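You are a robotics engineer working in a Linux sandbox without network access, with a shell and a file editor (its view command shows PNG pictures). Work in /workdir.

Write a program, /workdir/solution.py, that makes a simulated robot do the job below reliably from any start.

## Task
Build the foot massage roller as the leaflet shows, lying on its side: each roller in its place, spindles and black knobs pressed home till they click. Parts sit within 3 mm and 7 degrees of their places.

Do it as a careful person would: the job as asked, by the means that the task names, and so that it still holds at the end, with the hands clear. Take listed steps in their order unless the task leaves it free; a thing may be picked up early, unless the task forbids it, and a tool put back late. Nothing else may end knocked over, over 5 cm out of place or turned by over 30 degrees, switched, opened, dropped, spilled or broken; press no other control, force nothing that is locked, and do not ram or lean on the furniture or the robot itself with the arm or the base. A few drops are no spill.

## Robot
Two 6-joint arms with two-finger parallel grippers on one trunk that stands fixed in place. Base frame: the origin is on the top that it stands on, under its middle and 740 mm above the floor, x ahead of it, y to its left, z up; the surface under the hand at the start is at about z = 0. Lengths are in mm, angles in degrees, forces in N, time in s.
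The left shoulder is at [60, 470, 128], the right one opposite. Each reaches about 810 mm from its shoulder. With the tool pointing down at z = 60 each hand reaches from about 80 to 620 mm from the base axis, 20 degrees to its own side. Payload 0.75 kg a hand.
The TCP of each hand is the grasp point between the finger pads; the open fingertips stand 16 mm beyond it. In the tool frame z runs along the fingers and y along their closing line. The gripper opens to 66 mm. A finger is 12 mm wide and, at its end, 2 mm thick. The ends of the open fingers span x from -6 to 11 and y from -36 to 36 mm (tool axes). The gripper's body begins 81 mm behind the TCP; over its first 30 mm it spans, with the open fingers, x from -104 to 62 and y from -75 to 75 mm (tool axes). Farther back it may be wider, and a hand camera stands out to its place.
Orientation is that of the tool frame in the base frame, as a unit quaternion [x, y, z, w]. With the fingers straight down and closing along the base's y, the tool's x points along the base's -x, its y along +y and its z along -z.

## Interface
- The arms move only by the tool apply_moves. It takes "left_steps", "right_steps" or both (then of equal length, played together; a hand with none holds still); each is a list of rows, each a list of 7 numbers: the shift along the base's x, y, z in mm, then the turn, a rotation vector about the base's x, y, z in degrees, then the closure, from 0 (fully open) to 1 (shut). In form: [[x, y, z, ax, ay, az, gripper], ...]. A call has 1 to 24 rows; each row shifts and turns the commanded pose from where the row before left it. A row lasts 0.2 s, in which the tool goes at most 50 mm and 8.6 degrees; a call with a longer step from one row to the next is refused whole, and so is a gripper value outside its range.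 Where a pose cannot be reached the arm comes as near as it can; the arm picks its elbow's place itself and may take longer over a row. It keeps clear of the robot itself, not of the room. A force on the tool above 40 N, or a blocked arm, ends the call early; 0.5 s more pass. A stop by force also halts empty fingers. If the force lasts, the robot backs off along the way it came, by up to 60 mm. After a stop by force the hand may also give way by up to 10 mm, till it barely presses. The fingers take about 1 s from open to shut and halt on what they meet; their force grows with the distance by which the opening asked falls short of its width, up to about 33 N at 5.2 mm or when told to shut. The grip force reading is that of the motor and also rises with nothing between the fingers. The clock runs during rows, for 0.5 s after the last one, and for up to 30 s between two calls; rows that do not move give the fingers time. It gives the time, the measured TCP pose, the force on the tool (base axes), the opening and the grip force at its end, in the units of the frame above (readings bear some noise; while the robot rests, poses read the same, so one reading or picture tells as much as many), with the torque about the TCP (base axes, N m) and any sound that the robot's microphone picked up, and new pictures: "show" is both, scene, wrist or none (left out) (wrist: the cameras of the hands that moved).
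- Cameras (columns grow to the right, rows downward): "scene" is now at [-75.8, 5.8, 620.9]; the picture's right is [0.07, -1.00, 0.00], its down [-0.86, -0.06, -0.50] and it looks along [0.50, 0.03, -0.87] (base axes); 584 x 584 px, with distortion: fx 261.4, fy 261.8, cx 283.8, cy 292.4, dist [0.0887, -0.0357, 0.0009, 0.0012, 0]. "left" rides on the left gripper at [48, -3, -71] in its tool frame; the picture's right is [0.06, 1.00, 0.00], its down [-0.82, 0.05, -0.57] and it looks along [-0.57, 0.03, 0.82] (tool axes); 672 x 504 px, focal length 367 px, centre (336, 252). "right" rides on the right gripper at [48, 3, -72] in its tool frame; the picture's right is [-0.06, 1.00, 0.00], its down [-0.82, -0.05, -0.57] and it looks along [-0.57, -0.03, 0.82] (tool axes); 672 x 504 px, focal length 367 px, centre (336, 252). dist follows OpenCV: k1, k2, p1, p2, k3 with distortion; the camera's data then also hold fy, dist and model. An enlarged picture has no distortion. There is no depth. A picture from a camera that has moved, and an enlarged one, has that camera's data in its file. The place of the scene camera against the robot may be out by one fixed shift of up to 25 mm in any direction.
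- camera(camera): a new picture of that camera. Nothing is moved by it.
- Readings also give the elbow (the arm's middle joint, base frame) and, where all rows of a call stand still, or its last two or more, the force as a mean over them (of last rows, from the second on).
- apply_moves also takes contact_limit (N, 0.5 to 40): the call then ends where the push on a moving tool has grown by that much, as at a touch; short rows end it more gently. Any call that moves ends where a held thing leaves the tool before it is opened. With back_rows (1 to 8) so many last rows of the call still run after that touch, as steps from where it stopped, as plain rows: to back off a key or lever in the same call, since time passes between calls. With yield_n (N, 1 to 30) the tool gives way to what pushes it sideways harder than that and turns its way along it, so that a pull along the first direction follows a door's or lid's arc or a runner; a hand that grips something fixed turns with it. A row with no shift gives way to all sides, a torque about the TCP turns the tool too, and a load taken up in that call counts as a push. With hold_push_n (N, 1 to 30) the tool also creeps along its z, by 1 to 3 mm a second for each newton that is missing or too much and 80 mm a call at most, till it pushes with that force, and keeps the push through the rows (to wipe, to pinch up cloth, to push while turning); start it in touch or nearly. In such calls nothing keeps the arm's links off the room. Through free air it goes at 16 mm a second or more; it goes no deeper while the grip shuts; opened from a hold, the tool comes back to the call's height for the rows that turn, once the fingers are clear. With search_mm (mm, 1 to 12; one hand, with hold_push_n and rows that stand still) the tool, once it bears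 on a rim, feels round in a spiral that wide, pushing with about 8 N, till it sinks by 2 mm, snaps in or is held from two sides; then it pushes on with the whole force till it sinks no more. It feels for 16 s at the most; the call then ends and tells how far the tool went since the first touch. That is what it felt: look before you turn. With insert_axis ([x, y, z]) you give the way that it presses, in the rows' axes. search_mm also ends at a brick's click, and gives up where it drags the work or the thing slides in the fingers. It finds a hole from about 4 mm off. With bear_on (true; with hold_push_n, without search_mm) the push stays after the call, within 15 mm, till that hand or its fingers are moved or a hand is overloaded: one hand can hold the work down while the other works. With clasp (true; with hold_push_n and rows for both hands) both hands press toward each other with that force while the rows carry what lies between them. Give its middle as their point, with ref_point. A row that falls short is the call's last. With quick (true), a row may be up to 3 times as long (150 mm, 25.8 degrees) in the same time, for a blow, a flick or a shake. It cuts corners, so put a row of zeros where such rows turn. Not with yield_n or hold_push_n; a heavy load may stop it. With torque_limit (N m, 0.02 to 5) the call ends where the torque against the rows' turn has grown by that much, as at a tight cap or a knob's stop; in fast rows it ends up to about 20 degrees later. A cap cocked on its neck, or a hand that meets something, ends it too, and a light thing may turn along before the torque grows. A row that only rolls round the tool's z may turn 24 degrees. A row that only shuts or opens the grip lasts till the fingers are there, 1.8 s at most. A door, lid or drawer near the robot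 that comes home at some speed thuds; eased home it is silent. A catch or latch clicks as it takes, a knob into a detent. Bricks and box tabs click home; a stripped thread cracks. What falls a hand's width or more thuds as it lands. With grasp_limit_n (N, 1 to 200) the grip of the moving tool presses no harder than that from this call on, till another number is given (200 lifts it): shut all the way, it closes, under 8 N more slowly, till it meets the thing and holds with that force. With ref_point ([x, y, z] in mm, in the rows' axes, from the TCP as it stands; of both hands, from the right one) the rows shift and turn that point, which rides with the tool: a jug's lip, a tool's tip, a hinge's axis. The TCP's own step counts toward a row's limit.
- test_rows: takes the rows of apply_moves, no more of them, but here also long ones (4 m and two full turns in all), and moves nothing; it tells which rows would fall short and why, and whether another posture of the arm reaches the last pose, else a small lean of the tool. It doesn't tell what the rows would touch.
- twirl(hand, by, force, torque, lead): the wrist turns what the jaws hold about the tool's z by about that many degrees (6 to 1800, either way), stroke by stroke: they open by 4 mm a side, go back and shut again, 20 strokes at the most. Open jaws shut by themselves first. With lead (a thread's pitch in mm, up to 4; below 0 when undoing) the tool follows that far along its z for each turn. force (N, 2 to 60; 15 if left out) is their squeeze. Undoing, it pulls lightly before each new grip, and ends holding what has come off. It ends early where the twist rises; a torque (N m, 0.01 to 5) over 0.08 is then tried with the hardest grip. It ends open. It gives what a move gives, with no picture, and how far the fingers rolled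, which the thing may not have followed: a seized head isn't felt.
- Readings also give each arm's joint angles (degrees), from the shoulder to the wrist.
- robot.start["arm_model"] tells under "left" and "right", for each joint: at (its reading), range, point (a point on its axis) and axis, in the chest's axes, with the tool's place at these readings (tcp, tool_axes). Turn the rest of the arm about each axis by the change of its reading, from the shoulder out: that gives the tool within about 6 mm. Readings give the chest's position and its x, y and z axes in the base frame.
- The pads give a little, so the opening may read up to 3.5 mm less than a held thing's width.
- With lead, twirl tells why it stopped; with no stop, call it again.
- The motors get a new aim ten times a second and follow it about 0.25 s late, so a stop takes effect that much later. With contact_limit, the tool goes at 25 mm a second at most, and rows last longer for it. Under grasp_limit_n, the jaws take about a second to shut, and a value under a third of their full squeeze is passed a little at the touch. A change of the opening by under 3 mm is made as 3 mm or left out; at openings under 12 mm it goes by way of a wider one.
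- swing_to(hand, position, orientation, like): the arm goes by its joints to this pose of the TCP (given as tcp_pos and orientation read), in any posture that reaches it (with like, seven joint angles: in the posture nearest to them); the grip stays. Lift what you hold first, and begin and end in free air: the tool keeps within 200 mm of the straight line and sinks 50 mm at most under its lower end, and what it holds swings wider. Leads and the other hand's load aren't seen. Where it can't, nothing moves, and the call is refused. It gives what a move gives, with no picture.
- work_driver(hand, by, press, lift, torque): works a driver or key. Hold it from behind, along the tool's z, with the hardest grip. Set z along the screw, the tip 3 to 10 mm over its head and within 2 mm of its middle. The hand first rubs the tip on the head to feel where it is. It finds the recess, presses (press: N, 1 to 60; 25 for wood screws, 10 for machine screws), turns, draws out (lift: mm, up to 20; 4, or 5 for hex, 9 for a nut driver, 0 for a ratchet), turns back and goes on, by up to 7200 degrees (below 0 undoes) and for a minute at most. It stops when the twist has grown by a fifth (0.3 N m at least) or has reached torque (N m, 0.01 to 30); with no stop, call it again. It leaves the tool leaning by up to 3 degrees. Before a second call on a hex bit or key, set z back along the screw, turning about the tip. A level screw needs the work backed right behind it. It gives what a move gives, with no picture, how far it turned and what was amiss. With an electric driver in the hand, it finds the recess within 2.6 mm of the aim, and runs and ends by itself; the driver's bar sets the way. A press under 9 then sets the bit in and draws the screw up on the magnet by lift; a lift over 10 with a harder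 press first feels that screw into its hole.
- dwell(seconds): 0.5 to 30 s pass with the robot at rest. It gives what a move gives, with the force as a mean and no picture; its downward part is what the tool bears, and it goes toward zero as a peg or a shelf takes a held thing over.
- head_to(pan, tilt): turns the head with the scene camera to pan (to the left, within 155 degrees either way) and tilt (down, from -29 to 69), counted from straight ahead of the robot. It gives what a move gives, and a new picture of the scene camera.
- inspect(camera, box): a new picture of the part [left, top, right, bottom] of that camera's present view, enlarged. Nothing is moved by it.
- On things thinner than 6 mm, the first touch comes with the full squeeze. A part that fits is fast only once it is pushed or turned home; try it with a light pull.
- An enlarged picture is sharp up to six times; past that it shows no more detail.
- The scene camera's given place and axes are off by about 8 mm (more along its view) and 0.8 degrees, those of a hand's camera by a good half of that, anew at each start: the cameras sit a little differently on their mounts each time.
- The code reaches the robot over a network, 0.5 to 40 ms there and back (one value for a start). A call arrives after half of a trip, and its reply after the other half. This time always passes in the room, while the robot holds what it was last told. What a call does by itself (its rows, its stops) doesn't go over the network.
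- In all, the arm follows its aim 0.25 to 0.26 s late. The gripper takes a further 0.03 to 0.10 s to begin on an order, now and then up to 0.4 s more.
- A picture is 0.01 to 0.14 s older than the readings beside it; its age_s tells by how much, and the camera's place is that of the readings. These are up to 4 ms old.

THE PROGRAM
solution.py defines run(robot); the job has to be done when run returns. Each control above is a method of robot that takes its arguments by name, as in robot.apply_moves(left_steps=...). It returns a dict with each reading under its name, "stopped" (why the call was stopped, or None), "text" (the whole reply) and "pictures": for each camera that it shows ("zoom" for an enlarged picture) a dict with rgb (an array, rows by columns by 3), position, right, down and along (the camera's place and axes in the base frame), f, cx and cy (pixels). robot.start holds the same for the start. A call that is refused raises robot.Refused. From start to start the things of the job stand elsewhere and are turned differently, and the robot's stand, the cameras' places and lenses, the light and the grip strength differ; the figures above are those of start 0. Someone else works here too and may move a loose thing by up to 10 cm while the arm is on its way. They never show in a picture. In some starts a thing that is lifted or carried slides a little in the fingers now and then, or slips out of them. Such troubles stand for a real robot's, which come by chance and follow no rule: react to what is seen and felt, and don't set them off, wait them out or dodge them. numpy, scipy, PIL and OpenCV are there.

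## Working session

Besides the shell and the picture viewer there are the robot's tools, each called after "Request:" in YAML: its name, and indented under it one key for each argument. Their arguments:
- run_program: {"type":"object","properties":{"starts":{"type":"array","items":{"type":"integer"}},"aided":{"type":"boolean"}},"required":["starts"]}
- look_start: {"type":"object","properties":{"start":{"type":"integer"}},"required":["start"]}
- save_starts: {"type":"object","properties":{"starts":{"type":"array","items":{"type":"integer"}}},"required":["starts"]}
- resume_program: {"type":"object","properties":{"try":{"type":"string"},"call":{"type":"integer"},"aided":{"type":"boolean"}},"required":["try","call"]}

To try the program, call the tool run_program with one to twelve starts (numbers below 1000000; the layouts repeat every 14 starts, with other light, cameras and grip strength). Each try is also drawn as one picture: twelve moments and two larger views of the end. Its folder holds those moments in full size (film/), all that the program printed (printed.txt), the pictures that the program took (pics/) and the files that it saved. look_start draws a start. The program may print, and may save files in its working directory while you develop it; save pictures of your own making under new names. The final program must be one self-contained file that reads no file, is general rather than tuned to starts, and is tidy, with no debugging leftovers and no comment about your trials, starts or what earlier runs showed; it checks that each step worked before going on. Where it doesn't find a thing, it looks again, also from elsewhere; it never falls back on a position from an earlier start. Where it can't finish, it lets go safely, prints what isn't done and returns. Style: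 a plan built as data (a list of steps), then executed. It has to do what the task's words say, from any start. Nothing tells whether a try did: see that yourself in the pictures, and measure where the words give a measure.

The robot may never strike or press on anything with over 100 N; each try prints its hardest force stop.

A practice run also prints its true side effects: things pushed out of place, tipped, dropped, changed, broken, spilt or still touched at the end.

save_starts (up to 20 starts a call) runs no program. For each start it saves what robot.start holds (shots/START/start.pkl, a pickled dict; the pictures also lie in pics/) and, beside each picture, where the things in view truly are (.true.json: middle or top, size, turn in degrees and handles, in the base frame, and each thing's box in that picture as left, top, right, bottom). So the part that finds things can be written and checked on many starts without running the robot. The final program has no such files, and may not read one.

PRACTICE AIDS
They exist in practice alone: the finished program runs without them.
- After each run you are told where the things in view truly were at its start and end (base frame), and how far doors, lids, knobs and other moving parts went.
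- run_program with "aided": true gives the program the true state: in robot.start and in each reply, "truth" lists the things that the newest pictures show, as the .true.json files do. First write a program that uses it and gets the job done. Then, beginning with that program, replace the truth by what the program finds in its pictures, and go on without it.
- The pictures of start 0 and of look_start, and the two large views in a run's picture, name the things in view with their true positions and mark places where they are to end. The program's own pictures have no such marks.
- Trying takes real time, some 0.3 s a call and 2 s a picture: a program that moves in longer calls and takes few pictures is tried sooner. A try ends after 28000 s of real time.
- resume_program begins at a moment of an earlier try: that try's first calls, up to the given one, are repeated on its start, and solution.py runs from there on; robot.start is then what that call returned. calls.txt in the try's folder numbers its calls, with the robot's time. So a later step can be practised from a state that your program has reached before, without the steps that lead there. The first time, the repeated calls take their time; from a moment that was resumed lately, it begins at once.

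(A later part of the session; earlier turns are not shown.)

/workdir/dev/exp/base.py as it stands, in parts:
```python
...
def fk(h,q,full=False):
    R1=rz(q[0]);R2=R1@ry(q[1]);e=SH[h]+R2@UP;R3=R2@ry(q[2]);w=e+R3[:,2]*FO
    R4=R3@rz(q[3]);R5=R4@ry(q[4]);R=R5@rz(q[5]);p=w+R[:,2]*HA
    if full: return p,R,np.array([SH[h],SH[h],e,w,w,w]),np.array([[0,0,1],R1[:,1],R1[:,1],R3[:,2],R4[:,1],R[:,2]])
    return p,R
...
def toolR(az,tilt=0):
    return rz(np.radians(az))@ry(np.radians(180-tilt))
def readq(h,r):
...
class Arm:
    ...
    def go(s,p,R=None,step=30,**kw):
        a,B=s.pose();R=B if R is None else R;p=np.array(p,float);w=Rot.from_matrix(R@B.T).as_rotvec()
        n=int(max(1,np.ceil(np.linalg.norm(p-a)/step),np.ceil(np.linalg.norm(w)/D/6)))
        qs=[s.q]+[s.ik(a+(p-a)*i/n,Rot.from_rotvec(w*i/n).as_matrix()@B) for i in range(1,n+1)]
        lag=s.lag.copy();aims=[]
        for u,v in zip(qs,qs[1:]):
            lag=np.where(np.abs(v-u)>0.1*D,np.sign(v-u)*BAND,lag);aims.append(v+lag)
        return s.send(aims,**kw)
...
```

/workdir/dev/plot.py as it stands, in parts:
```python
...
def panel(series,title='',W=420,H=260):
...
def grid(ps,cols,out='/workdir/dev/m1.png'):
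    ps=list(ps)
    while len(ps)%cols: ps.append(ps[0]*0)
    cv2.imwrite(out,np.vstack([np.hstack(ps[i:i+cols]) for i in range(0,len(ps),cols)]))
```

Request:
run_program:
  starts: [5]

```text
start 5: the program ran to its end; ended at 264 s after 316 calls; force stops 0; side effects: none; picture: runs/011_start5/film.png
truly, at the start (base frame, mm): dark cheek middle [225.0, -6.0, 8.0], turned -79.0 degrees; pale cheek middle [102.0, -75.0, 7.0], turned -87.0 degrees; ball roller middle [196.0, 312.0, 18.0], turned -117.0 degrees; ribbed roller middle [43.0, 124.0, 18.0], turned -71.0 degrees; ball roller middle [194.0, 214.0, 18.0], turned -95.0 degrees; ribbed roller middle [194.0, -163.0, 18.0], turned -81.0 degrees; studded roller middle [21.0, 246.0, 18.0], turned -104.0 degrees; ribbed roller middle [126.0, 188.0, 18.0], turned -75.0 degrees; spool roller middle [29.0, -111.0, 27.0], turned -79.0 degrees; spool roller middle [222.0, -355.0, 27.0], turned -114.0 degrees; studded roller middle [57.0, -229.0, 18.0], turned -99.0 degrees; ball roller middle [187.0, -238.0, 18.0], turned -80.0 degrees; studded roller middle [205.0, -296.0, 18.0], turned -72.0 degrees; wooden spindle middle [330.0, 307.0, 78.0], turned -105.0 degrees; end knob middle [253.0, -191.0, 10.0], turned -76.0 degrees; wooden spindle middle [318.0, 265.0, 78.0], turned -105.0 degrees
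truly, at the end (base frame, mm): dark cheek middle [225.0, -6.0, 8.0], turned -79.0 degrees; pale cheek middle [102.0, -75.0, 7.0], turned -87.0 degrees; ball roller middle [196.0, 312.0, 18.0], turned -117.0 degrees; ribbed roller middle [43.0, 124.0, 18.0], turned -71.0 degrees; ball roller middle [194.0, 214.0, 18.0], turned -95.0 degrees; ribbed roller middle [194.0, -163.0, 18.0], turned -81.0 degrees; studded roller middle [21.0, 246.0, 18.0], turned -104.0 degrees; ribbed roller middle [126.0, 188.0, 18.0], turned -75.0 degrees; spool roller middle [29.0, -111.0, 27.0], turned -79.0 degrees; spool roller middle [222.0, -355.0, 27.0], turned -114.0 degrees; studded roller middle [57.0, -229.0, 18.0], turned -99.0 degrees; ball roller middle [187.0, -238.0, 18.0], turned -80.0 degrees; studded roller middle [205.0, -296.0, 18.0], turned -72.0 degrees; wooden spindle middle [330.0, 307.0, 78.0], turned -105.0 degrees; end knob middle [253.0, -191.0, 10.0], turned -76.0 degrees; wooden spindle middle [318.0, 265.0, 78.0], turned -105.0 degrees
left 0.0 [-0.3  1.2  3.9] 12 [-0.   0.3 -0.4  0.2  0.2  0.1] down [0.7 0.8 3.1 0.5] [-2.  -1.   3.1  2. ]
left 100.0 [-1.6 -0.2 -0.5] 11 [ 0.3 -0.1 -0.3  0.6 -0.1 -0.2] down [1.  0.7 0.4 1.2] [-3.4  0.1 -0.7 -1.2]
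left 0.0 [-3.2 -1.8 -2.1] 4 [-0.3 -0.1  0.6  0.2 -0.1 -0.1] down [3.1 0.9 1.3 1. ] [-0.9  0.2  0.2 -0.6]
left 100.0 [-1.  -1.1  5.9] 13 [ 0.3  0.4  1.2  0.2  0.1 -0.1] down [1.3 2.7 1.9 1.9] [-1.2 -4.7 -2.3 -1.8]
left 0.0 [ 0.9 -1.5 -1.2] 2 [ 0.1 -0.2 -1.2  0.6  0.2 -0.2] down [1.  0.7 1.3 0.9] [-3.8 -2.1  3.1  0.7]
left 100.0 [0.9 0.9 4.4] 9 [ 0.4 -0.3  0.3  0.4  0.6 -0. ] down [2.1 4.8 0.5 1.7] [-2.8 -2.4  0.1  2.3]
left 0.0 [-3.  -2.2 -0.5] 14 [-2.3 -2.1  1.4  0.2  0.4  0.1] down [1.6 3.9 2.4 2.2] [-2.6 -3.9  2.   2.8]
left 100.0 [ 0.2 -0.  -1.3] 0 [ 0.2 -0.  -1.3  0.4  0.1  0.4] down [1.1 1.7 0.4 0.8] [-2.9 -6.   0.6  0.8]
left 0.0 [ 1.6  0.  -3.3] 1 [0.2 0.1 0.9 0.  0.1 0.4] down [1.  0.7 0.9 0.2] [-0.1 -0.2  0.7 -1.5]
left 100.0 [-2.5 -0.  -2.2] 14 [ 0.9 -1.5  0.7 -0.1 -0.4  0.1] down [1.  1.1 0.5 1. ] [ 0.6 -0.8 -0.4 -1.3]
right 0.0 [ 0.1 -2.1 -1.8] 13 [ 0.2 -0.1 -0.3  0.5 -0.   0. ] down [0.5 0.1 0.1 1. ] [0.4 3.6 0.9 3.5]
right 100.0 [0.1 1.9 0.1] 14 [-1.4 -0.3 -1.4 -1.3  0.4  0.1] down [1.8 2.5 3.3 0.8] [-0.3  1.5  2.6  0.6]
right 0.0 [ 0.   0.8 -1.5] 4 [ 0.  -0.2  1.2 -0.2  0.6  0.2] down [0.5 0.5 0.8 0.5] [-1.3 -2.1 -0.1  0.2]
right 100.0 [-0.5  1.   5. ] 14 [-1.4  1.   1.  -0.2  0.1  0.1] down [1.  0.9 1.  2.8] [-0.5 -1.8  0.5  1.6]
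right 0.0 [1.3 2.9 0.8] 4 [ 0.4 -0.3  0.1  0.1 -0.2 -0. ] down [1.4 1.8 1.4 1.1] [-1.8 -1.5  0.2 -0.4]
right 100.0 [ 0.7 -0.1  0.4] 14 [ 2.2 -0.4  0.8 -0.3 -0.4 -0.3] down [1.3 1.9 1.7 0.5] [-1.4 -0.7  0.2  0.2]
right 0.0 [-0.8  5.   0.6] 14 [ 3.  -2.8 -1.8 -0.9 -1.4  0.4] down [0.8 0.4 1.1 0.5] [-4.1 -0.1 -1.4 -2.2]
right 100.0 [ 4.4 -2.6  3.8] 10 [-0.4  0.2  0.  -0.4  0.2  0.1] down [5.7 3.  1.1 4.7] [-0.2  1.8 -0.2  1.4]
right 0.0 [ 0.6  1.2 -2.6] 14 [-0.1  0.2 -1.2 -0.2 -0.6 -0.4] down [0.4 1.9 1.2 0.3] [-4.4  0.7 -1.4  1.1]
right 100.0 [1.2 0.4 1.4] 6 [-0.3  0.3 -0.9 -0.5  0.1  0.2] down [3.4 0.6 0.5 0.3] [-0.8  0.7 -1.1  1.1]
```

```bash
cd /workdir && python3 - <<'E'
import pickle,numpy as np
np.set_printoptions(precision=2,suppress=True,linewidth=200,sign='+',floatmode='fixed')
log,_=pickle.load(open('runs/011_start5/log.pkl','rb'))
for l in log[:22]+log[98:125]:
    print(l['tag'][:1] or 'G','dc',np.degrees(l['dc']),'mv',np.degrees(l['q']-l['q0']),'lag',np.degrees(l['lag']))
print(log[5]['r']['text'])
E
```

```text
G dc [-68.99 +31.90 -35.44  -0.14  +3.21 +25.69] mv [-68.57 +31.80 -34.47  -0.62  +3.08 +25.28] lag [-0.28 +0.45 -0.43 +0.48 +0.13 +0.33]
G dc [-0.15 -1.49 +6.46 +0.22 -6.16 +0.08] mv [+0.01 +0.02 +5.35 +0.03 -5.88 +0.52] lag [-0.44 -1.06 +0.43 +0.66 -0.13 -0.10]
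n dc [+0.00 -0.61 +0.25 +0.06 -0.00 -0.38] mv [-0.00 -0.84 +0.59 +0.24 -0.53 -0.00] lag [-0.43 -0.83 +0.09 +0.48 +0.40 -0.48]
n dc [+0.00 +0.00 +0.00 -0.84 +0.14 -0.19] mv [-0.04 -0.11 +0.14 -0.68 +0.31 -0.01] lag [-0.39 -0.73 -0.05 +0.32 +0.22 -0.66]
n dc [+0.00 +0.00 +0.00 +0.61 -0.67 -0.23] mv [-0.04 -0.02 -0.01 +0.25 -0.76 -0.51] lag [-0.35 -0.71 -0.05 +0.68 +0.32 -0.38]
n dc [+0.00 +0.00 +0.00 +0.45 +0.43 +0.77] mv [-0.02 -0.03 +0.01 +0.76 +0.41 +0.42] lag [-0.34 -0.68 -0.05 +0.37 +0.33 -0.03]
n dc [+0.00 +0.00 +0.00 -0.83 +0.00 -0.43] mv [-0.01 -0.02 +0.05 -0.72 +0.16 +0.19] lag [-0.33 -0.66 -0.10 +0.26 +0.17 -0.65]
n dc [+0.00 +1.24 -0.44 +0.47 +0.00 -0.33] mv [-0.02 -0.03 +0.14 +0.20 -0.64 -0.44] lag [-0.31 +0.61 -0.69 +0.54 +0.81 -0.55]
n dc [+0.00 +0.00 +0.00 +0.33 +0.28 +0.00] mv [+0.01 +0.01 -0.01 +0.20 +0.40 +0.00] lag [-0.32 +0.60 -0.68 +0.66 +0.69 -0.55]
n dc [+0.00 +0.09 -0.09 +0.09 +0.00 +0.00] mv [-0.02 +0.01 -0.01 +0.02 +0.10 -0.07] lag [-0.30 +0.68 -0.76 +0.73 +0.60 -0.48]
n dc [+0.00 +0.13 -0.17 +0.12 +0.00 +0.00] mv [-0.02 +0.01 -0.03 +0.39 -0.05 +0.02] lag [-0.28 +0.80 -0.89 +0.46 +0.64 -0.49]
n dc [+0.00 +0.10 -0.09 -0.86 +0.00 +0.00] mv [-0.04 +0.22 -0.05 -0.69 +0.33 -0.01] lag [-0.24 +0.68 -0.93 +0.29 +0.31 -0.48]
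n dc [+0.00 +0.00 -0.32 +0.57 +0.00 +0.00] mv [-0.03 -0.01 -0.10 +0.24 -0.08 -0.01] lag [-0.21 +0.68 -1.15 +0.62 +0.40 -0.47]
n dc [+0.00 +0.00 -0.15 +0.39 +0.00 -0.05] mv [+0.02 -0.01 -0.22 +0.32 -0.01 +0.00] lag [-0.23 +0.69 -1.08 +0.68 +0.40 -0.53]
d dc [+0.00 +0.40 +0.00 +0.00 +0.14 +0.00] mv [+0.01 +0.24 -0.12 +0.06 +0.05 +0.00] lag [-0.24 +0.84 -0.96 +0.62 +0.49 -0.53]
d dc [+0.00 +0.56 +0.00 +0.00 +0.26 +0.00] mv [-0.03 +0.45 +0.02 +0.18 +0.06 -0.04] lag [-0.21 +0.95 -0.98 +0.44 +0.69 -0.49]
d dc [+0.00 +0.32 +1.55 -0.79 +0.00 +0.00] mv [+0.02 +0.42 +0.67 -0.57 +0.31 +0.01] lag [-0.23 +0.85 -0.11 +0.22 +0.38 -0.50]
d dc [+0.00 +0.00 +0.00 +0.36 -1.31 +0.00] mv [-0.01 +0.11 +0.18 +0.27 -1.06 -0.07] lag [-0.22 +0.74 -0.29 +0.31 +0.13 -0.43]
G dc [ +5.88 -16.68 +11.78  -0.04  +3.37 -30.14] mv [ +4.85 -15.35 +11.07  +0.69  +3.39 -30.38] lag [+0.28 -0.45 +0.43 -0.42 +0.13 -0.33]
G dc [+0.53 +0.01 +5.50 -0.53 -5.95 +0.13] mv [+0.54 -0.09 +5.54 -0.45 -5.83 -0.32] lag [+0.27 -0.34 +0.43 -0.50 -0.13 +0.13]
n dc [+0.00 +0.00 +0.10 -0.30 -0.00 +0.48] mv [+0.05 -0.01 +0.22 -0.18 -0.07 +0.12] lag [+0.22 -0.34 +0.30 -0.62 -0.06 +0.48]
n dc [+0.00 -0.16 +0.00 -0.19 +0.00 +0.28] mv [+0.15 -0.07 +0.02 -0.48 +0.08 +0.70] lag [+0.07 -0.43 +0.28 -0.33 -0.14 +0.06]
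n dc [+0.00 +0.00 +0.00 -0.25 +0.00 +0.00] mv [-0.00 +0.00 +0.30 -0.52 -0.30 -0.08] lag [+0.10 +1.01 +0.13 -1.30 +0.38 -0.15]
n dc [+0.00 -1.58 +0.00 +1.76 +0.00 +0.00] mv [+0.04 -0.18 +0.00 +1.40 +0.31 +0.01] lag [+0.06 -0.39 +0.13 -0.94 +0.07 -0.16]
n dc [+0.00 +0.00 +0.00 -1.21 -0.51 +0.53] mv [-0.04 -0.18 -0.04 -0.65 -0.64 -0.03] lag [+0.10 -0.21 +0.16 -1.50 +0.21 +0.40]
n dc [+0.00 +0.00 +0.52 -0.47 +0.00 +0.10] mv [+0.02 -0.14 +0.32 -0.74 -0.03 -0.01] lag [+0.08 -0.07 +0.37 -1.23 +0.24 +0.51]
n dc [+0.00 +0.56 +0.00 +1.65 +0.00 +0.10] mv [+0.00 -0.01 +0.48 +1.21 -0.09 +0.03] lag [+0.08 +0.51 -0.11 -0.80 +0.32 +0.57]
n dc [+0.00 +0.00 -0.63 -0.99 +0.00 +0.10] mv [+0.00 +0.00 -0.01 -0.18 -0.05 +0.32] lag [+0.08 +0.51 -0.74 -1.61 +0.37 +0.36]
d dc [+0.00 +0.33 -0.22 -0.81 +0.00 -0.76] mv [-0.01 +0.01 -0.21 -1.19 +0.10 -0.15] lag [+0.08 +0.83 -0.75 -1.24 +0.27 -0.26]
d dc [+0.00 +0.65 +0.00 +1.82 +0.00 +0.00] mv [-0.01 +0.17 +0.04 +1.51 -0.22 -0.00] lag [+0.09 +1.30 -0.79 -0.93 +0.49 -0.26]
d dc [+0.00 +0.64 +1.42 -1.10 +0.00 +0.00] mv [+0.02 +0.57 +0.80 -0.77 +0.05 -0.18] lag [+0.07 +1.37 -0.16 -1.26 +0.44 -0.08]
d dc [+0.00 +0.39 -0.69 -0.38 +0.00 +0.44] mv [+0.00 +0.47 -0.00 -0.35 +0.20 -0.01] lag [+0.06 +1.30 -0.85 -1.29 +0.24 +0.37]
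G dc [ +2.08  -8.57  +5.64  +1.98  +0.69 +31.62] mv [ +2.64  -6.91  +4.22  +0.56  +0.59 +32.03] lag [+0.28 -0.45 +0.43 +0.13 +0.34 +0.33]
G dc [-1.34 -0.08 +6.14 -0.09 -6.08 -0.37] mv [-0.76 -0.59 +6.67 -0.15 -6.07 +0.09] lag [-0.30 +0.07 +0.43 +0.18 -0.13 -0.13]
d dc [+0.00 +0.79 -0.00 +0.00 -0.00 -0.46] mv [-0.12 -0.01 +0.28 -0.00 -0.29 -0.11] lag [-0.17 +0.87 +0.15 +0.19 +0.16 -0.47]
d dc [+0.00 +0.82 -0.63 +0.22 +0.00 -0.32] mv [-0.01 -0.00 -0.02 -0.01 -0.22 -0.31] lag [-0.16 +1.69 -0.47 +0.41 +0.38 -0.48]
d dc [+0.00 +1.18 +0.00 +0.24 +0.00 -0.11] mv [-0.00 +1.20 +0.03 +0.26 +0.09 -0.00] lag [-0.16 +1.67 -0.49 +0.38 +0.29 -0.58]
d dc [+0.00 +0.37 -0.13 +0.00 +0.00 -0.11] mv [-0.02 +0.42 -0.02 +0.12 -0.02 -0.48] lag [-0.13 +1.62 -0.61 +0.26 +0.31 -0.21]
G dc [-4.27 -7.84 +2.58 -0.80 +3.04 +0.66] mv [-4.21 -6.45 +1.65 -0.63 +3.19 +0.29] lag [-0.28 -0.45 +0.32 +0.09 +0.13 +0.15]
G dc [+0.09 +1.79 +5.45 +0.31 -5.88 -0.18] mv [-0.01 +0.46 +5.31 +0.07 -5.57 +0.10] lag [-0.19 +0.88 +0.43 +0.32 -0.13 -0.13]
n dc [+0.00 +0.45 -0.00 +0.43 -0.00 -0.42] mv [-0.01 +0.40 +0.25 +0.37 -0.31 -0.01] lag [-0.18 +0.93 +0.18 +0.39 +0.18 -0.53]
d dc [+0.00 +0.22 +0.00 +0.07 +0.00 -0.26] mv [+0.01 +0.21 +0.09 +0.36 -0.02 -0.41] lag [-0.19 +0.95 +0.10 +0.11 +0.20 -0.38]
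d dc [+0.00 +0.34 +0.00 -0.59 +0.00 +0.00] mv [+0.01 +0.23 +0.22 -0.51 -0.18 +0.02] lag [-0.19 +1.05 -0.12 +0.03 +0.38 -0.40]
d dc [+0.00 +0.36 +0.00 +0.36 +0.00 +0.00] mv [-0.01 +0.49 +0.03 -0.03 +0.11 -0.00] lag [-0.18 +0.91 -0.15 +0.42 +0.27 -0.40]
d dc [+0.00 +0.26 +0.00 +0.25 +0.00 +0.00] mv [-0.02 +0.15 -0.05 +0.23 +0.00 -0.02] lag [-0.16 +1.03 -0.10 +0.43 +0.27 -0.38]
G dc [+4.66 -4.65 -6.71 -0.19 +8.19 +2.58] mv [+4.37 -3.01 -6.35 -0.01 +8.49 +2.11] lag [+0.28 -0.45 -0.43 +0.25 +0.13 +0.33]
G dc [-0.16 -0.20 +6.62 -0.18 -6.17 -0.24] mv [-0.00 -0.11 +5.21 +0.05 -5.54 +0.05] lag [+0.13 -0.54 +0.43 +0.02 -0.13 +0.03]
n dc [+0.00 +1.09 +0.17 -0.65 -0.00 -0.42] mv [-0.01 -0.02 +0.52 -0.79 -0.35 -0.15] lag [+0.13 +0.58 +0.08 +0.16 +0.22 -0.24]
n dc [+0.00 +0.00 +0.00 +0.38 +0.00 +0.00] mv [+0.00 -0.01 +0.05 +0.13 -0.02 -0.19] lag [+0.13 +0.59 +0.03 +0.41 +0.24 -0.05]
time_s: 8.0
left_tcp_pos: [237.0, 14.8, 161.9]
left_orientation: [0.734, 0.679, 0.001, -0.001]
left_ft_force: [5.5, -14.5, 1.8]
left_moment: [-0.17, -0.03, 0.13]
left_finger_gap: 65.9
left_finger_force: 0.1
left_joint angles: [68.8, 26.9, 0.0, 64.4, -0.1, 88.9, -25.7]
left_elbow: [127.9, 293.9, 368.0]
right_tcp_pos: [402.3, -400.6, 244.7]
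right_orientation: [0.0, 1.0, -0.001, -0.01]
right_ft_force: [-1.2, 0.6, -0.8]
right_moment: [-0.04, 0.01, -0.05]
right_finger_gap: 65.9
right_finger_force: 0.1
right_joint angles: [11.4, -1.1, 0.0, 88.2, 0.1, 94.1, 11.3]
right_elbow: [113.0, -458.9, 428.9]
left joints allow a turn about the tool's z of: [150.0, -200.0]
chest position: [0.1, 0.1, 127.8]
chest axes: [[1.0, 0.0, 0.0], [0.0, 1.0, 0.0], [0.0, 0.0, 1.0]]
head pan, tilt: [-3.7, 60.7]
```

```bash
cd /workdir && python3 - <<'E'
import sys; sys.path.insert(0,'dev')
import pickle,numpy as np
from plot import *
np.set_printoptions(precision=2,suppress=True,linewidth=200,sign='+',floatmode='fixed')
log,_=pickle.load(open('runs/005_start5/log.pkl','rb'))
print(len(log),[ (k,len(list(g))) for k,g in __import__('itertools').groupby(l['tag'] for l in log)])
ps=[]
for h in ('left',):
  C=np.degrees([l['c'][h] for l in log])[2:];Q=np.degrees([l['q'][h] for l in log])[2:]
  for j in range(6):
    t=np.arange(len(C));ps.append(panel([(t,C[:,j]-C[0,j],1),(t,Q[:,j]-C[0,j],1)],f'{h} J{j+1}',W=1600,H=230))
grid(ps,1)
E
```

```text
336 [('', 4), ('tri', 132), ('dwell', 20), ('one0', 30), ('one1', 30), ('one2', 30), ('one3', 30), ('one4', 30), ('one5', 30)]
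```

View /workdir/dev/m1.png

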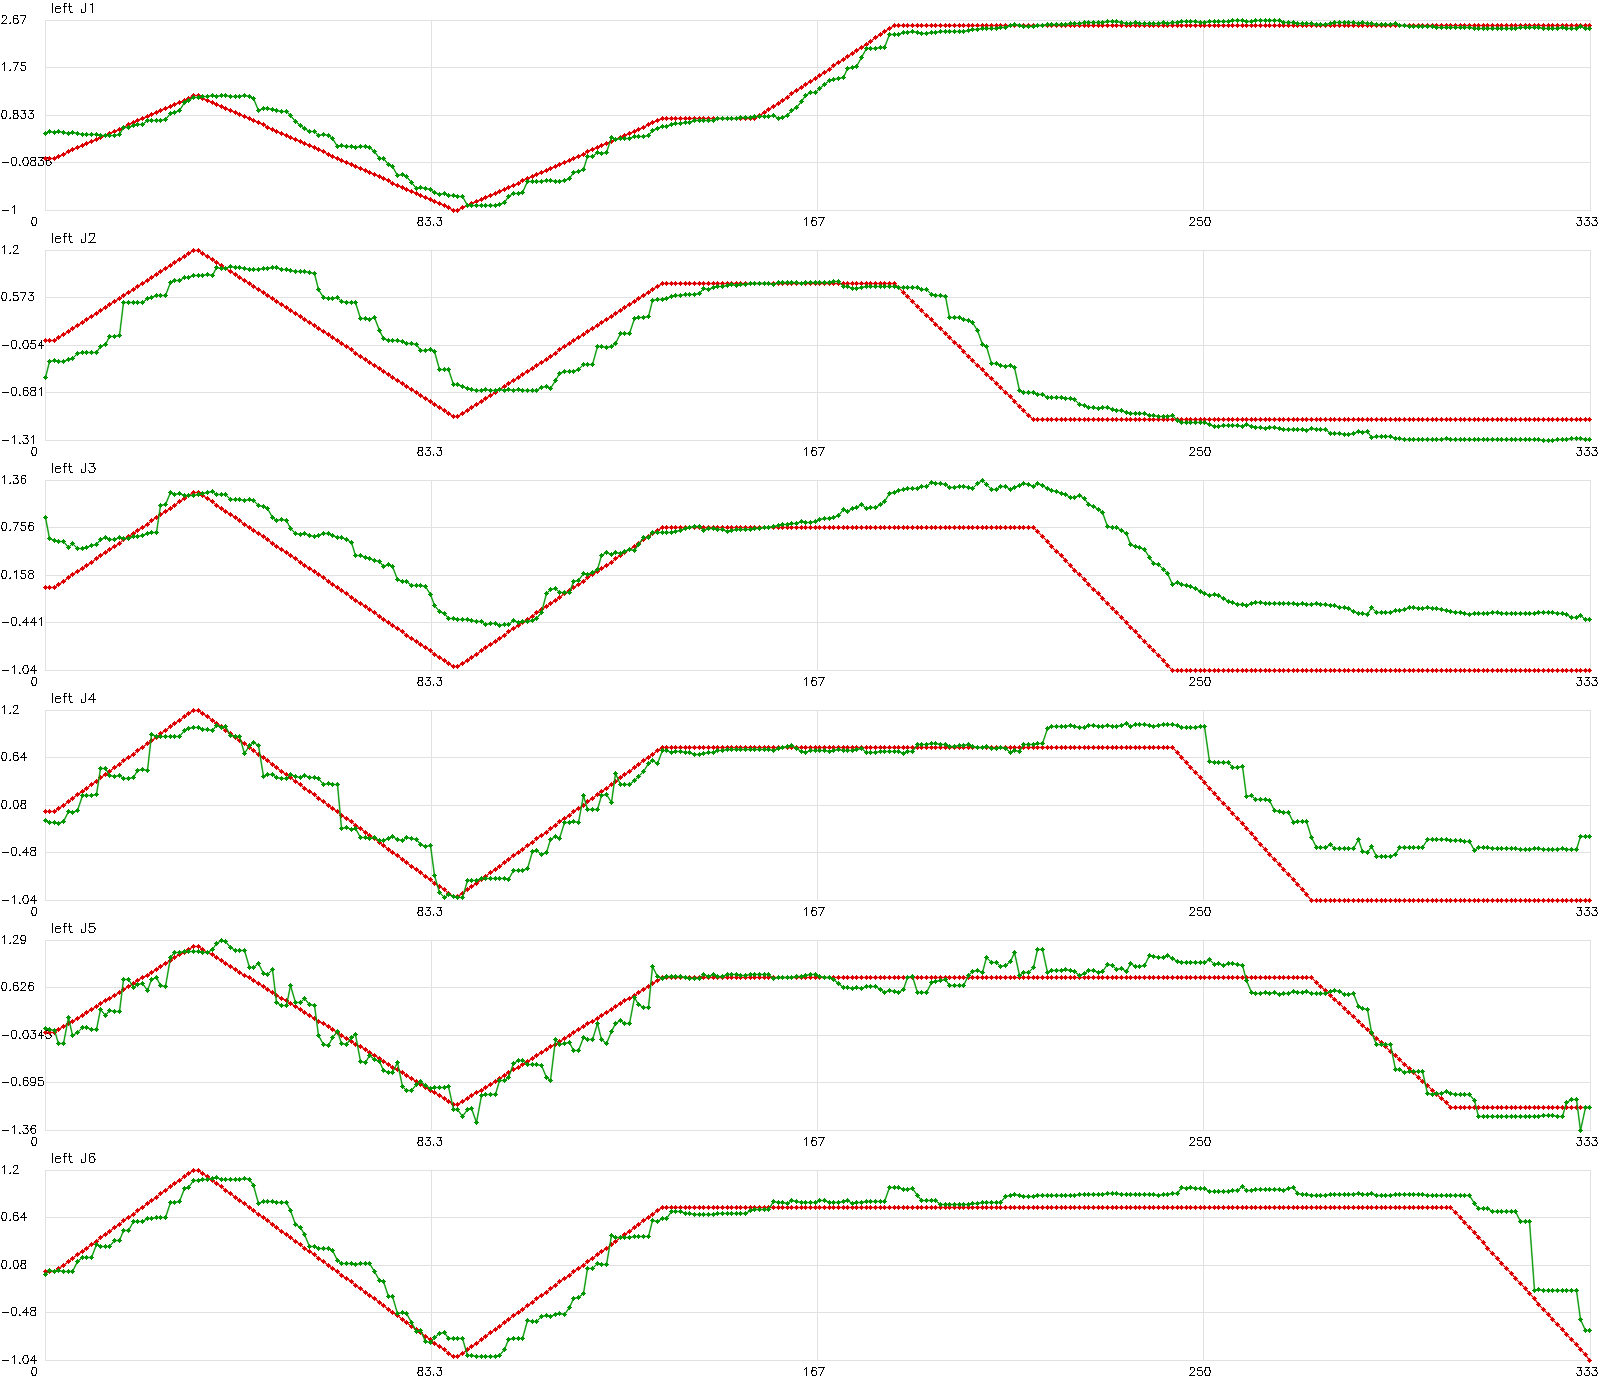

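```bash
cd /workdir && cat > dev/exp/e2.py <<'E'
def run(robot):
    log=[];L=Arm(robot,'left',log);R=Arm(robot,'right',log)
    rng=np.random.default_rng(0)
    L.go([230,130,170],toolR(-60));R.go([230,-130,170],toolR(60))
    c={A.h:A.q+A.lag for A in(L,R)};c0={h:v.copy() for h,v in c.items()};out=[]
    def step(dc,tag,still):
        rows={}
        for h in c:
            p,B=fk(h,c[h]);c[h]=c[h]+dc[h];a,C=fk(h,c[h])
            rows[h+'_steps']=[[*map(float,a-p),*map(float,Rot.from_matrix(C@B.T).as_rotvec(degrees=True)),0]]+[[0]*7]*still
        r=robot.apply_moves(**rows)
        out.append((tag,{h:c[h].copy() for h in c},{h:readq(h,r) for h in c},{h:r[h+'_ft_force'] for h in c}))
    for js,n in(([3,4,5],120),([0,1,2],120),([1],60)):
        for k in range(n):
            dc={}
            for h in c:
                d=np.zeros(6);d[js]=rng.normal(0,0.6*D,len(js))-0.15*(c[h]-c0[h])[js];dc[h]=d
            step(dc,str(js),1)
            if k%4==3:
                r=robot.dwell(seconds=0.5);out.append(('dwell',{h:c[h].copy() for h in c},{h:readq(h,r) for h in c},{h:r[h+'_ft_force'] for h in c}))
    for k in range(30): step({h:np.zeros(6) for h in c},'zero',0)
    pickle.dump(out,open('log.pkl','wb'))
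E
cat dev/exp/base.py dev/exp/e2.py > solution.py
```

```text
(no output)
```

Request:
run_program:
  starts: [5]

```text
start 5: the program ran to its end; ended at 382 s after 407 calls; force stops 0; side effects: none; picture: runs/012_start5/film.png
truly, at the start (base frame, mm): dark cheek middle [225.0, -6.0, 8.0], turned -79.0 degrees; pale cheek middle [102.0, -75.0, 7.0], turned -87.0 degrees; ball roller middle [196.0, 312.0, 18.0], turned -117.0 degrees; ribbed roller middle [43.0, 124.0, 18.0], turned -71.0 degrees; ball roller middle [194.0, 214.0, 18.0], turned -95.0 degrees; ribbed roller middle [194.0, -163.0, 18.0], turned -81.0 degrees; studded roller middle [21.0, 246.0, 18.0], turned -104.0 degrees; ribbed roller middle [126.0, 188.0, 18.0], turned -75.0 degrees; spool roller middle [29.0, -111.0, 27.0], turned -79.0 degrees; spool roller middle [222.0, -355.0, 27.0], turned -114.0 degrees; studded roller middle [57.0, -229.0, 18.0], turned -99.0 degrees; ball roller middle [187.0, -238.0, 18.0], turned -80.0 degrees; studded roller middle [205.0, -296.0, 18.0], turned -72.0 degrees; wooden spindle middle [330.0, 307.0, 78.0], turned -105.0 degrees; end knob middle [253.0, -191.0, 10.0], turned -76.0 degrees; wooden spindle middle [318.0, 265.0, 78.0], turned -105.0 degrees
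truly, at the end (base frame, mm): dark cheek middle [225.0, -6.0, 8.0], turned -79.0 degrees; pale cheek middle [102.0, -75.0, 7.0], turned -87.0 degrees; ball roller middle [196.0, 312.0, 18.0], turned -117.0 degrees; ribbed roller middle [43.0, 124.0, 18.0], turned -71.0 degrees; ball roller middle [194.0, 214.0, 18.0], turned -95.0 degrees; ribbed roller middle [194.0, -163.0, 18.0], turned -81.0 degrees; studded roller middle [21.0, 246.0, 18.0], turned -104.0 degrees; ribbed roller middle [126.0, 188.0, 18.0], turned -75.0 degrees; spool roller middle [29.0, -111.0, 27.0], turned -79.0 degrees; spool roller middle [222.0, -355.0, 27.0], turned -114.0 degrees; studded roller middle [57.0, -229.0, 18.0], turned -99.0 degrees; ball roller middle [187.0, -238.0, 18.0], turned -80.0 degrees; studded roller middle [205.0, -296.0, 18.0], turned -72.0 degrees; wooden spindle middle [330.0, 307.0, 78.0], turned -105.0 degrees; end knob middle [253.0, -191.0, 10.0], turned -76.0 degrees; wooden spindle middle [318.0, 265.0, 78.0], turned -105.0 degrees
```

```bash
cd /workdir && python3 - <<'E'
import sys; sys.path.insert(0,'dev')
import pickle,numpy as np
from plot import *
np.set_printoptions(precision=2,suppress=True,linewidth=200,sign='+',floatmode='fixed')
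out=pickle.load(open('runs/012_start5/log.pkl','rb'))
ps=[];tags=np.array([o[0] for o in out])
for h in ('left','right'):
  C=np.degrees([o[1][h] for o in out]);Q=np.degrees([o[2][h] for o in out]);M=np.diff(Q,axis=0)
  for t in sorted(set(tags)): print(h,t,'rms move',np.sqrt((M[tags[1:]==t]**2).mean(0)))
  for j in range(6):
    m=(tags[1:]==('[3, 4, 5]' if j>2 else '[0, 1, 2]'))
    ps.append(panel([((C[1:,j]-Q[:-1,j])[m],M[m,j])],f'{h} J{j+1} move vs error before',W=420,H=330))
grid(ps,4)
E
```

```text
left [0, 1, 2] rms move [+0.40 +0.26 +0.43 +0.09 +0.18 +0.03]
left [1] rms move [+0.02 +0.19 +0.06 +0.08 +0.16 +0.02]
left [3, 4, 5] rms move [+0.02 +0.01 +0.03 +0.52 +0.53 +0.48]
left dwell rms move [+0.01 +0.02 +0.03 +0.02 +0.03 +0.02]
left zero rms move [+0.01 +0.00 +0.00 +0.01 +0.01 +0.01]
right [0, 1, 2] rms move [+0.39 +0.26 +0.42 +0.09 +0.16 +0.06]
right [1] rms move [+0.02 +0.33 +0.02 +0.07 +0.12 +0.01]
right [3, 4, 5] rms move [+0.02 +0.01 +0.02 +0.59 +0.57 +0.41]
right dwell rms move [+0.01 +0.02 +0.02 +0.02 +0.03 +0.02]
right zero rms move [+0.01 +0.03 +0.02 +0.02 +0.02 +0.01]
```

View /workdir/dev/m1.png

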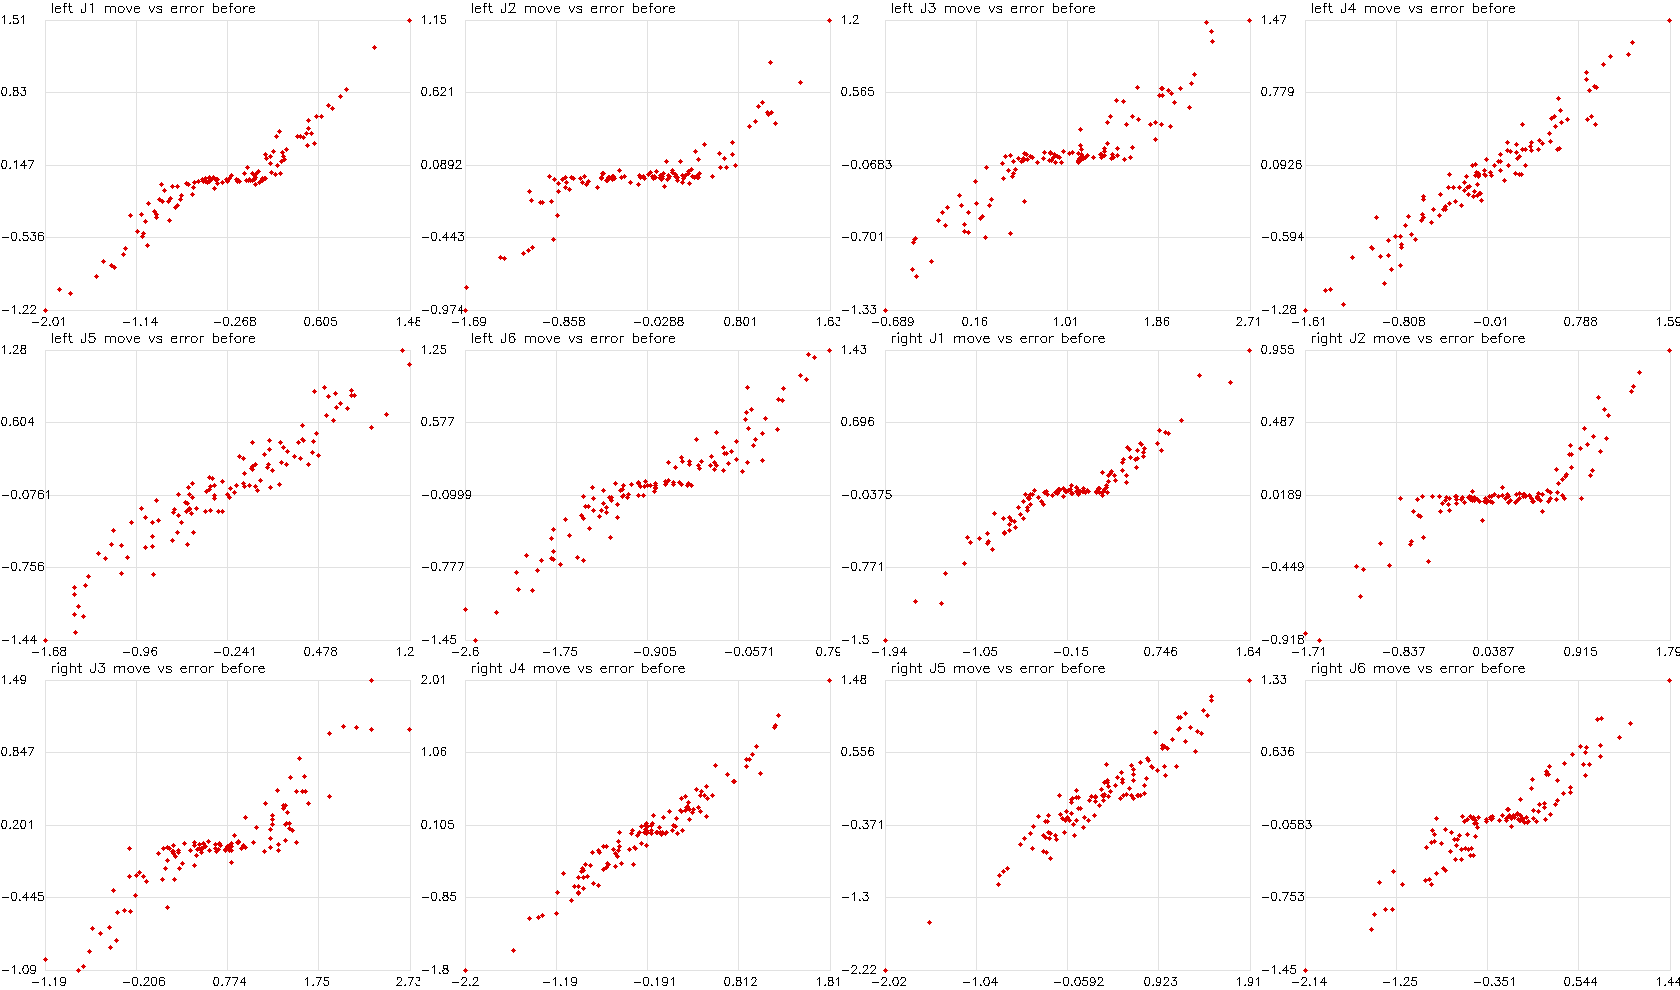

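```bash
cd /workdir && python3 - <<'E'
import sys; sys.path.insert(0,'dev')
import pickle,numpy as np
from plot import *
np.set_printoptions(precision=2,suppress=True,linewidth=200,sign='+',floatmode='fixed')
out=pickle.load(open('runs/012_start5/log.pkl','rb'))
out=[o for o in out if o[0]!='dwell']
ps=[];tags=np.array([o[0] for o in out])
for h in ('left','right'):
  C=np.degrees([o[1][h] for o in out]);Q=np.degrees([o[2][h] for o in out]);M=np.diff(Q,axis=0);dC=np.diff(C,axis=0)
  m=tags[1:]=='[1]';t=np.arange(len(M))
  ps.append(panel([(dC[m,1],M[m,4])],'J5 move vs dc2',W=420,H=330))
  ps.append(panel([(dC[m,1],(Q-C)[1:][m,4])],'J5 err vs dc2',W=420,H=330))
  ps.append(panel([(C[1:][m,1],Q[1:][m,4]),(C[1:][m,1],Q[1:][m,3]-Q[1:][m,3].mean()+Q[1:][m,4].mean())],'J5,J4 vs c2',W=420,H=330))
  ps.append(panel([(t[m],(Q-C)[1:][m,4],1),(t[m],(Q-C)[1:][m,3],1)],'J5,J4 err t',W=420,H=330))
  m=tags[1:]=='[3, 4, 5]'
  for j in (3,4):
    ps.append(panel([(t[m],(Q-C)[1:][m,j],1)],f'J{j+1} err t',W=420,H=330))
    ps.append(panel([(C[1:][m,j],Q[1:][m,j])],f'J{j+1} q vs c',W=420,H=330))
grid(ps,4)
E
```

```text
(no output)
```

View /workdir/dev/m1.png

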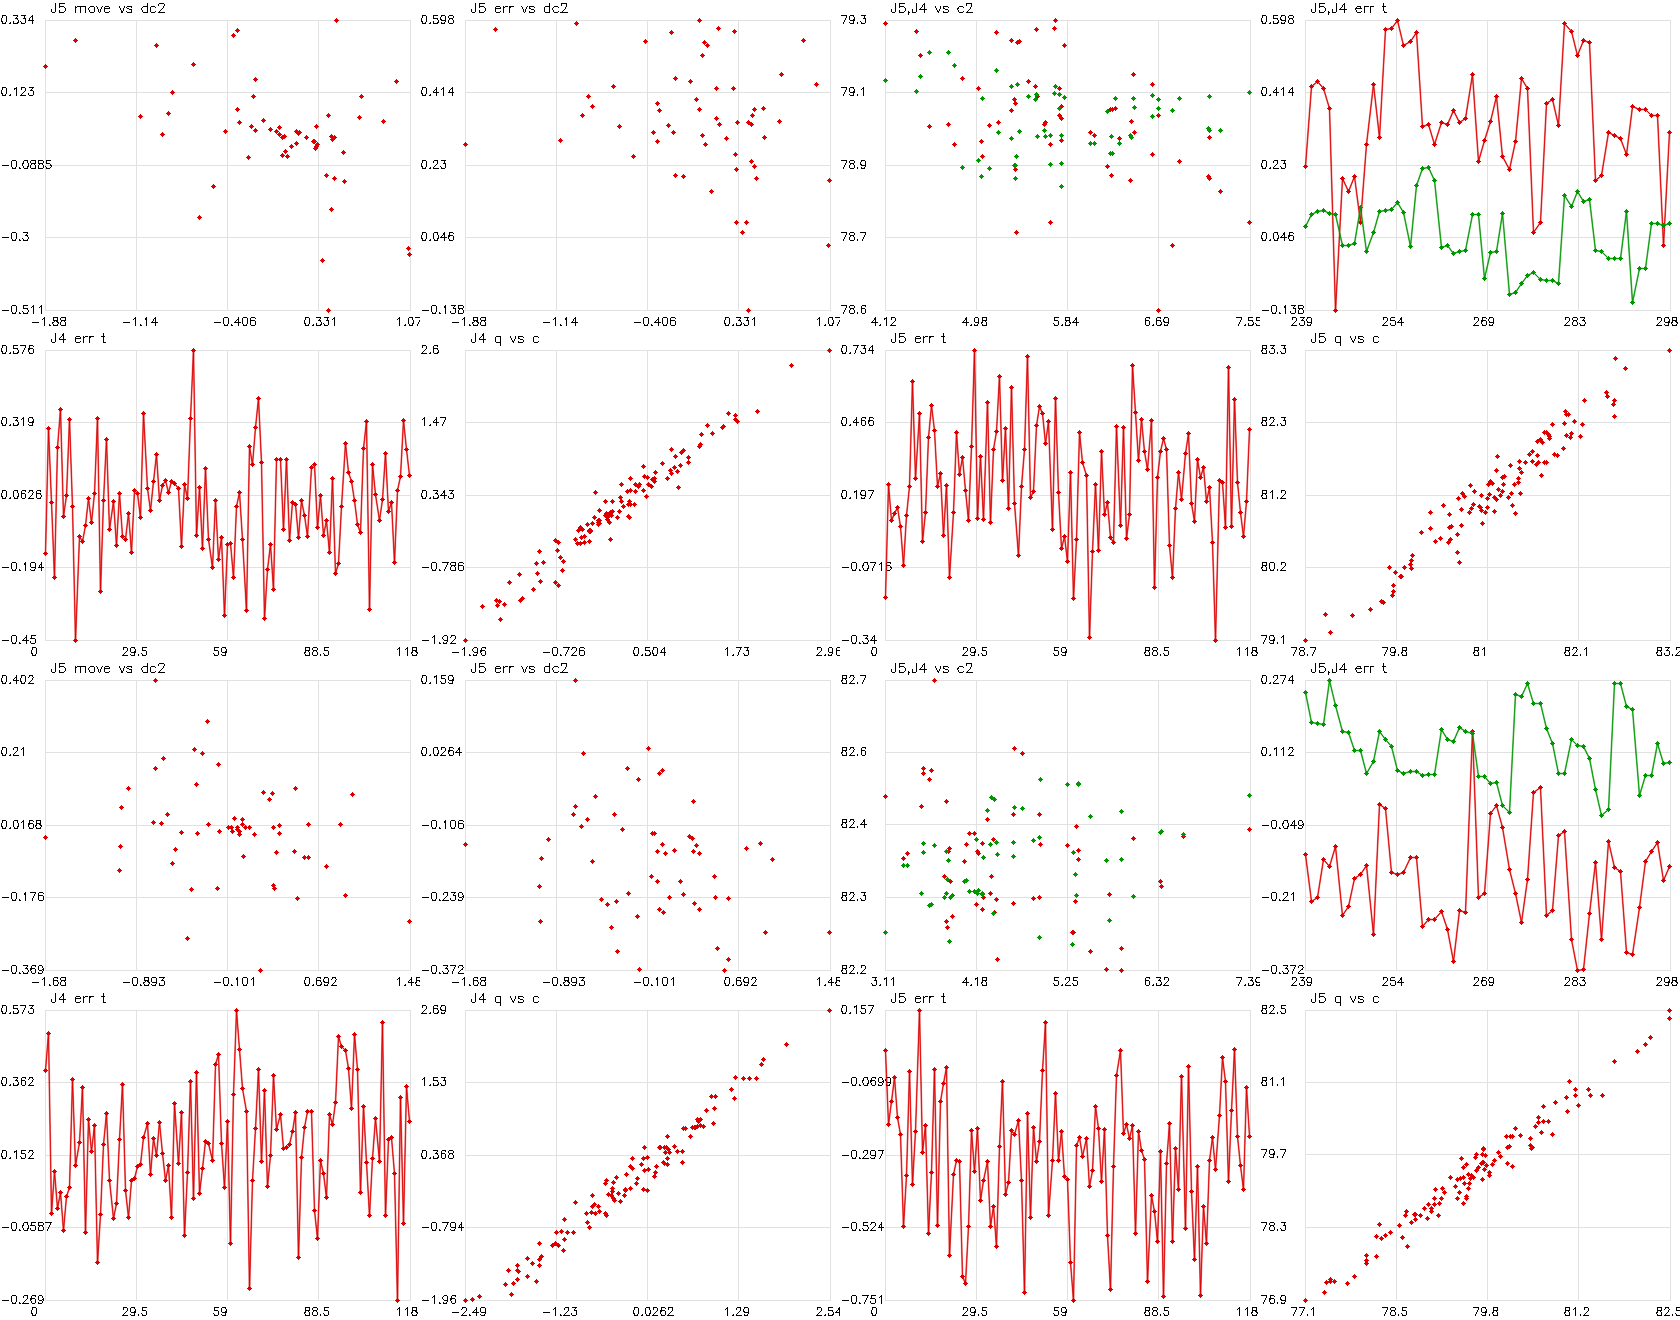

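```bash
cd /workdir && cat > dev/exp/e2.py <<'E'
def run(robot):
    log=[];L=Arm(robot,'left',log);R=Arm(robot,'right',log)
    rng=np.random.default_rng(0)
    L.go([230,130,170],toolR(-60));R.go([230,-130,170],toolR(60))
    c={A.h:A.q+A.lag for A in(L,R)};c0={h:v.copy() for h,v in c.items()};out=[]
    def step(dc,tag,n):
        rows={}
        for h in c:
            rows[h+'_steps']=[]
            for i in range(n):
                p,B=fk(h,c[h]);c[h]=c[h]+dc[h]/n;a,C=fk(h,c[h])
                rows[h+'_steps'].append([*map(float,a-p),*map(float,Rot.from_matrix(C@B.T).as_rotvec(degrees=True)),0])
            rows[h+'_steps'].append([0]*7)
        r=robot.apply_moves(**rows)
        out.append((tag,{h:c[h].copy() for h in c},{h:readq(h,r) for h in c},{h:r[h+'_ft_force'] for h in c}))
    for n in (1,5,20):
      for js,sg in(([3,4,5],0.6),([1,2],1.0)):
        for k in range(50):
            dc={}
            for h in c:
                d=np.zeros(6);d[js]=rng.normal(0,sg*D,len(js))-0.3*(c[h]-c0[h])[js];dc[h]=d
            step(dc,str(js)+str(n),n)
    pickle.dump(out,open('log.pkl','wb'))
E
cat dev/exp/base.py dev/exp/e2.py > solution.py
cat > dev/fr2.py <<'E'
import sys,glob; sys.path.insert(0,'dev')
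import pickle,numpy as np
from scipy.optimize import least_squares
for f in sorted(glob.glob('runs/013_*/log.pkl')):
  out=pickle.load(open(f,'rb'));tags=np.array([o[0] for o in out])
  for h in ('left','right'):
    C=np.degrees([o[1][h] for o in out]);Q=np.degrees([o[2][h] for o in out]);M=np.diff(Q,axis=0);E=C[1:]-Q[:-1]
    for t in sorted(set(tags)):
      m=tags[1:]==t;s=''
      for j in range(6):
        if str(j) in t.split(']')[0]:
            g=lambda x:np.sign(E[m,j]-x[0])*np.maximum(0,np.abs(E[m,j]-x[0])-x[1])-M[m,j]
            x=least_squares(g,[E[m,j].mean(),0.2]).x;mv=np.abs(E[m,j]-x[0])>x[1]
            s+=' | b%+.2f d%.2f s%.2f'%(*x,np.sqrt((g(x)[mv]**2).mean()))
        else: s+=' | %.2f'%np.sqrt((M[m,j]**2).mean())
      print(f[9:17],h[0],t.ljust(12),s)
E
```

```text
(no output)
```

Request:
run_program:
  starts: [14]

```text
start 14: the program ran to its end; ended at 747 s after 302 calls; force stops 0; side effects: none; picture: runs/013_start14/film.png
truly, at the start (base frame, mm): dark cheek middle [242.0, 9.0, 8.0], turned -96.0 degrees; pale cheek middle [130.0, 3.0, 7.0], turned -86.0 degrees; ball roller middle [153.0, 160.0, 18.0], turned -69.0 degrees; ribbed roller middle [81.0, 200.0, 18.0], turned -96.0 degrees; ball roller middle [183.0, 381.0, 18.0], turned -92.0 degrees; ribbed roller middle [235.0, -130.0, 18.0], turned -108.0 degrees; studded roller middle [55.0, 262.0, 18.0], turned -114.0 degrees; ribbed roller middle [248.0, 189.0, 18.0], turned -68.0 degrees; spool roller middle [99.0, -160.0, 27.0], turned -112.0 degrees; spool roller middle [127.0, -300.0, 27.0], turned -117.0 degrees; studded roller middle [-15.0, -129.0, 18.0], turned -88.0 degrees; ball roller middle [251.0, -198.0, 18.0], turned -98.0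 degrees; studded roller middle [183.0, -234.0, 18.0], turned -85.0 degrees; wooden spindle middle [349.0, 325.0, 78.0], turned -94.0 degrees; end knob middle [352.0, -104.0, 10.0], turned -111.0 degrees; wooden spindle middle [346.0, 281.0, 78.0], turned -94.0 degrees
truly, at the end (base frame, mm): dark cheek middle [242.0, 9.0, 8.0], turned -96.0 degrees; pale cheek middle [130.0, 3.0, 7.0], turned -86.0 degrees; ball roller middle [153.0, 160.0, 18.0], turned -69.0 degrees; ribbed roller middle [81.0, 200.0, 18.0], turned -96.0 degrees; ball roller middle [183.0, 381.0, 18.0], turned -92.0 degrees; ribbed roller middle [235.0, -130.0, 18.0], turned -108.0 degrees; studded roller middle [55.0, 262.0, 18.0], turned -114.0 degrees; ribbed roller middle [248.0, 189.0, 18.0], turned -68.0 degrees; spool roller middle [99.0, -160.0, 27.0], turned -112.0 degrees; spool roller middle [127.0, -300.0, 27.0], turned -117.0 degrees; studded roller middle [-15.0, -129.0, 18.0], turned -88.0 degrees; ball roller middle [251.0, -198.0, 18.0], turned -98.0 degrees; studded roller middle [183.0, -234.0, 18.0], turned -85.0 degrees; wooden spindle middle [349.0, 325.0, 78.0], turned -94.0 degrees; end knob middle [352.0, -104.0, 10.0], turned -111.0 degrees; wooden spindle middle [346.0, 281.0, 78.0], turned -94.0 degrees
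```

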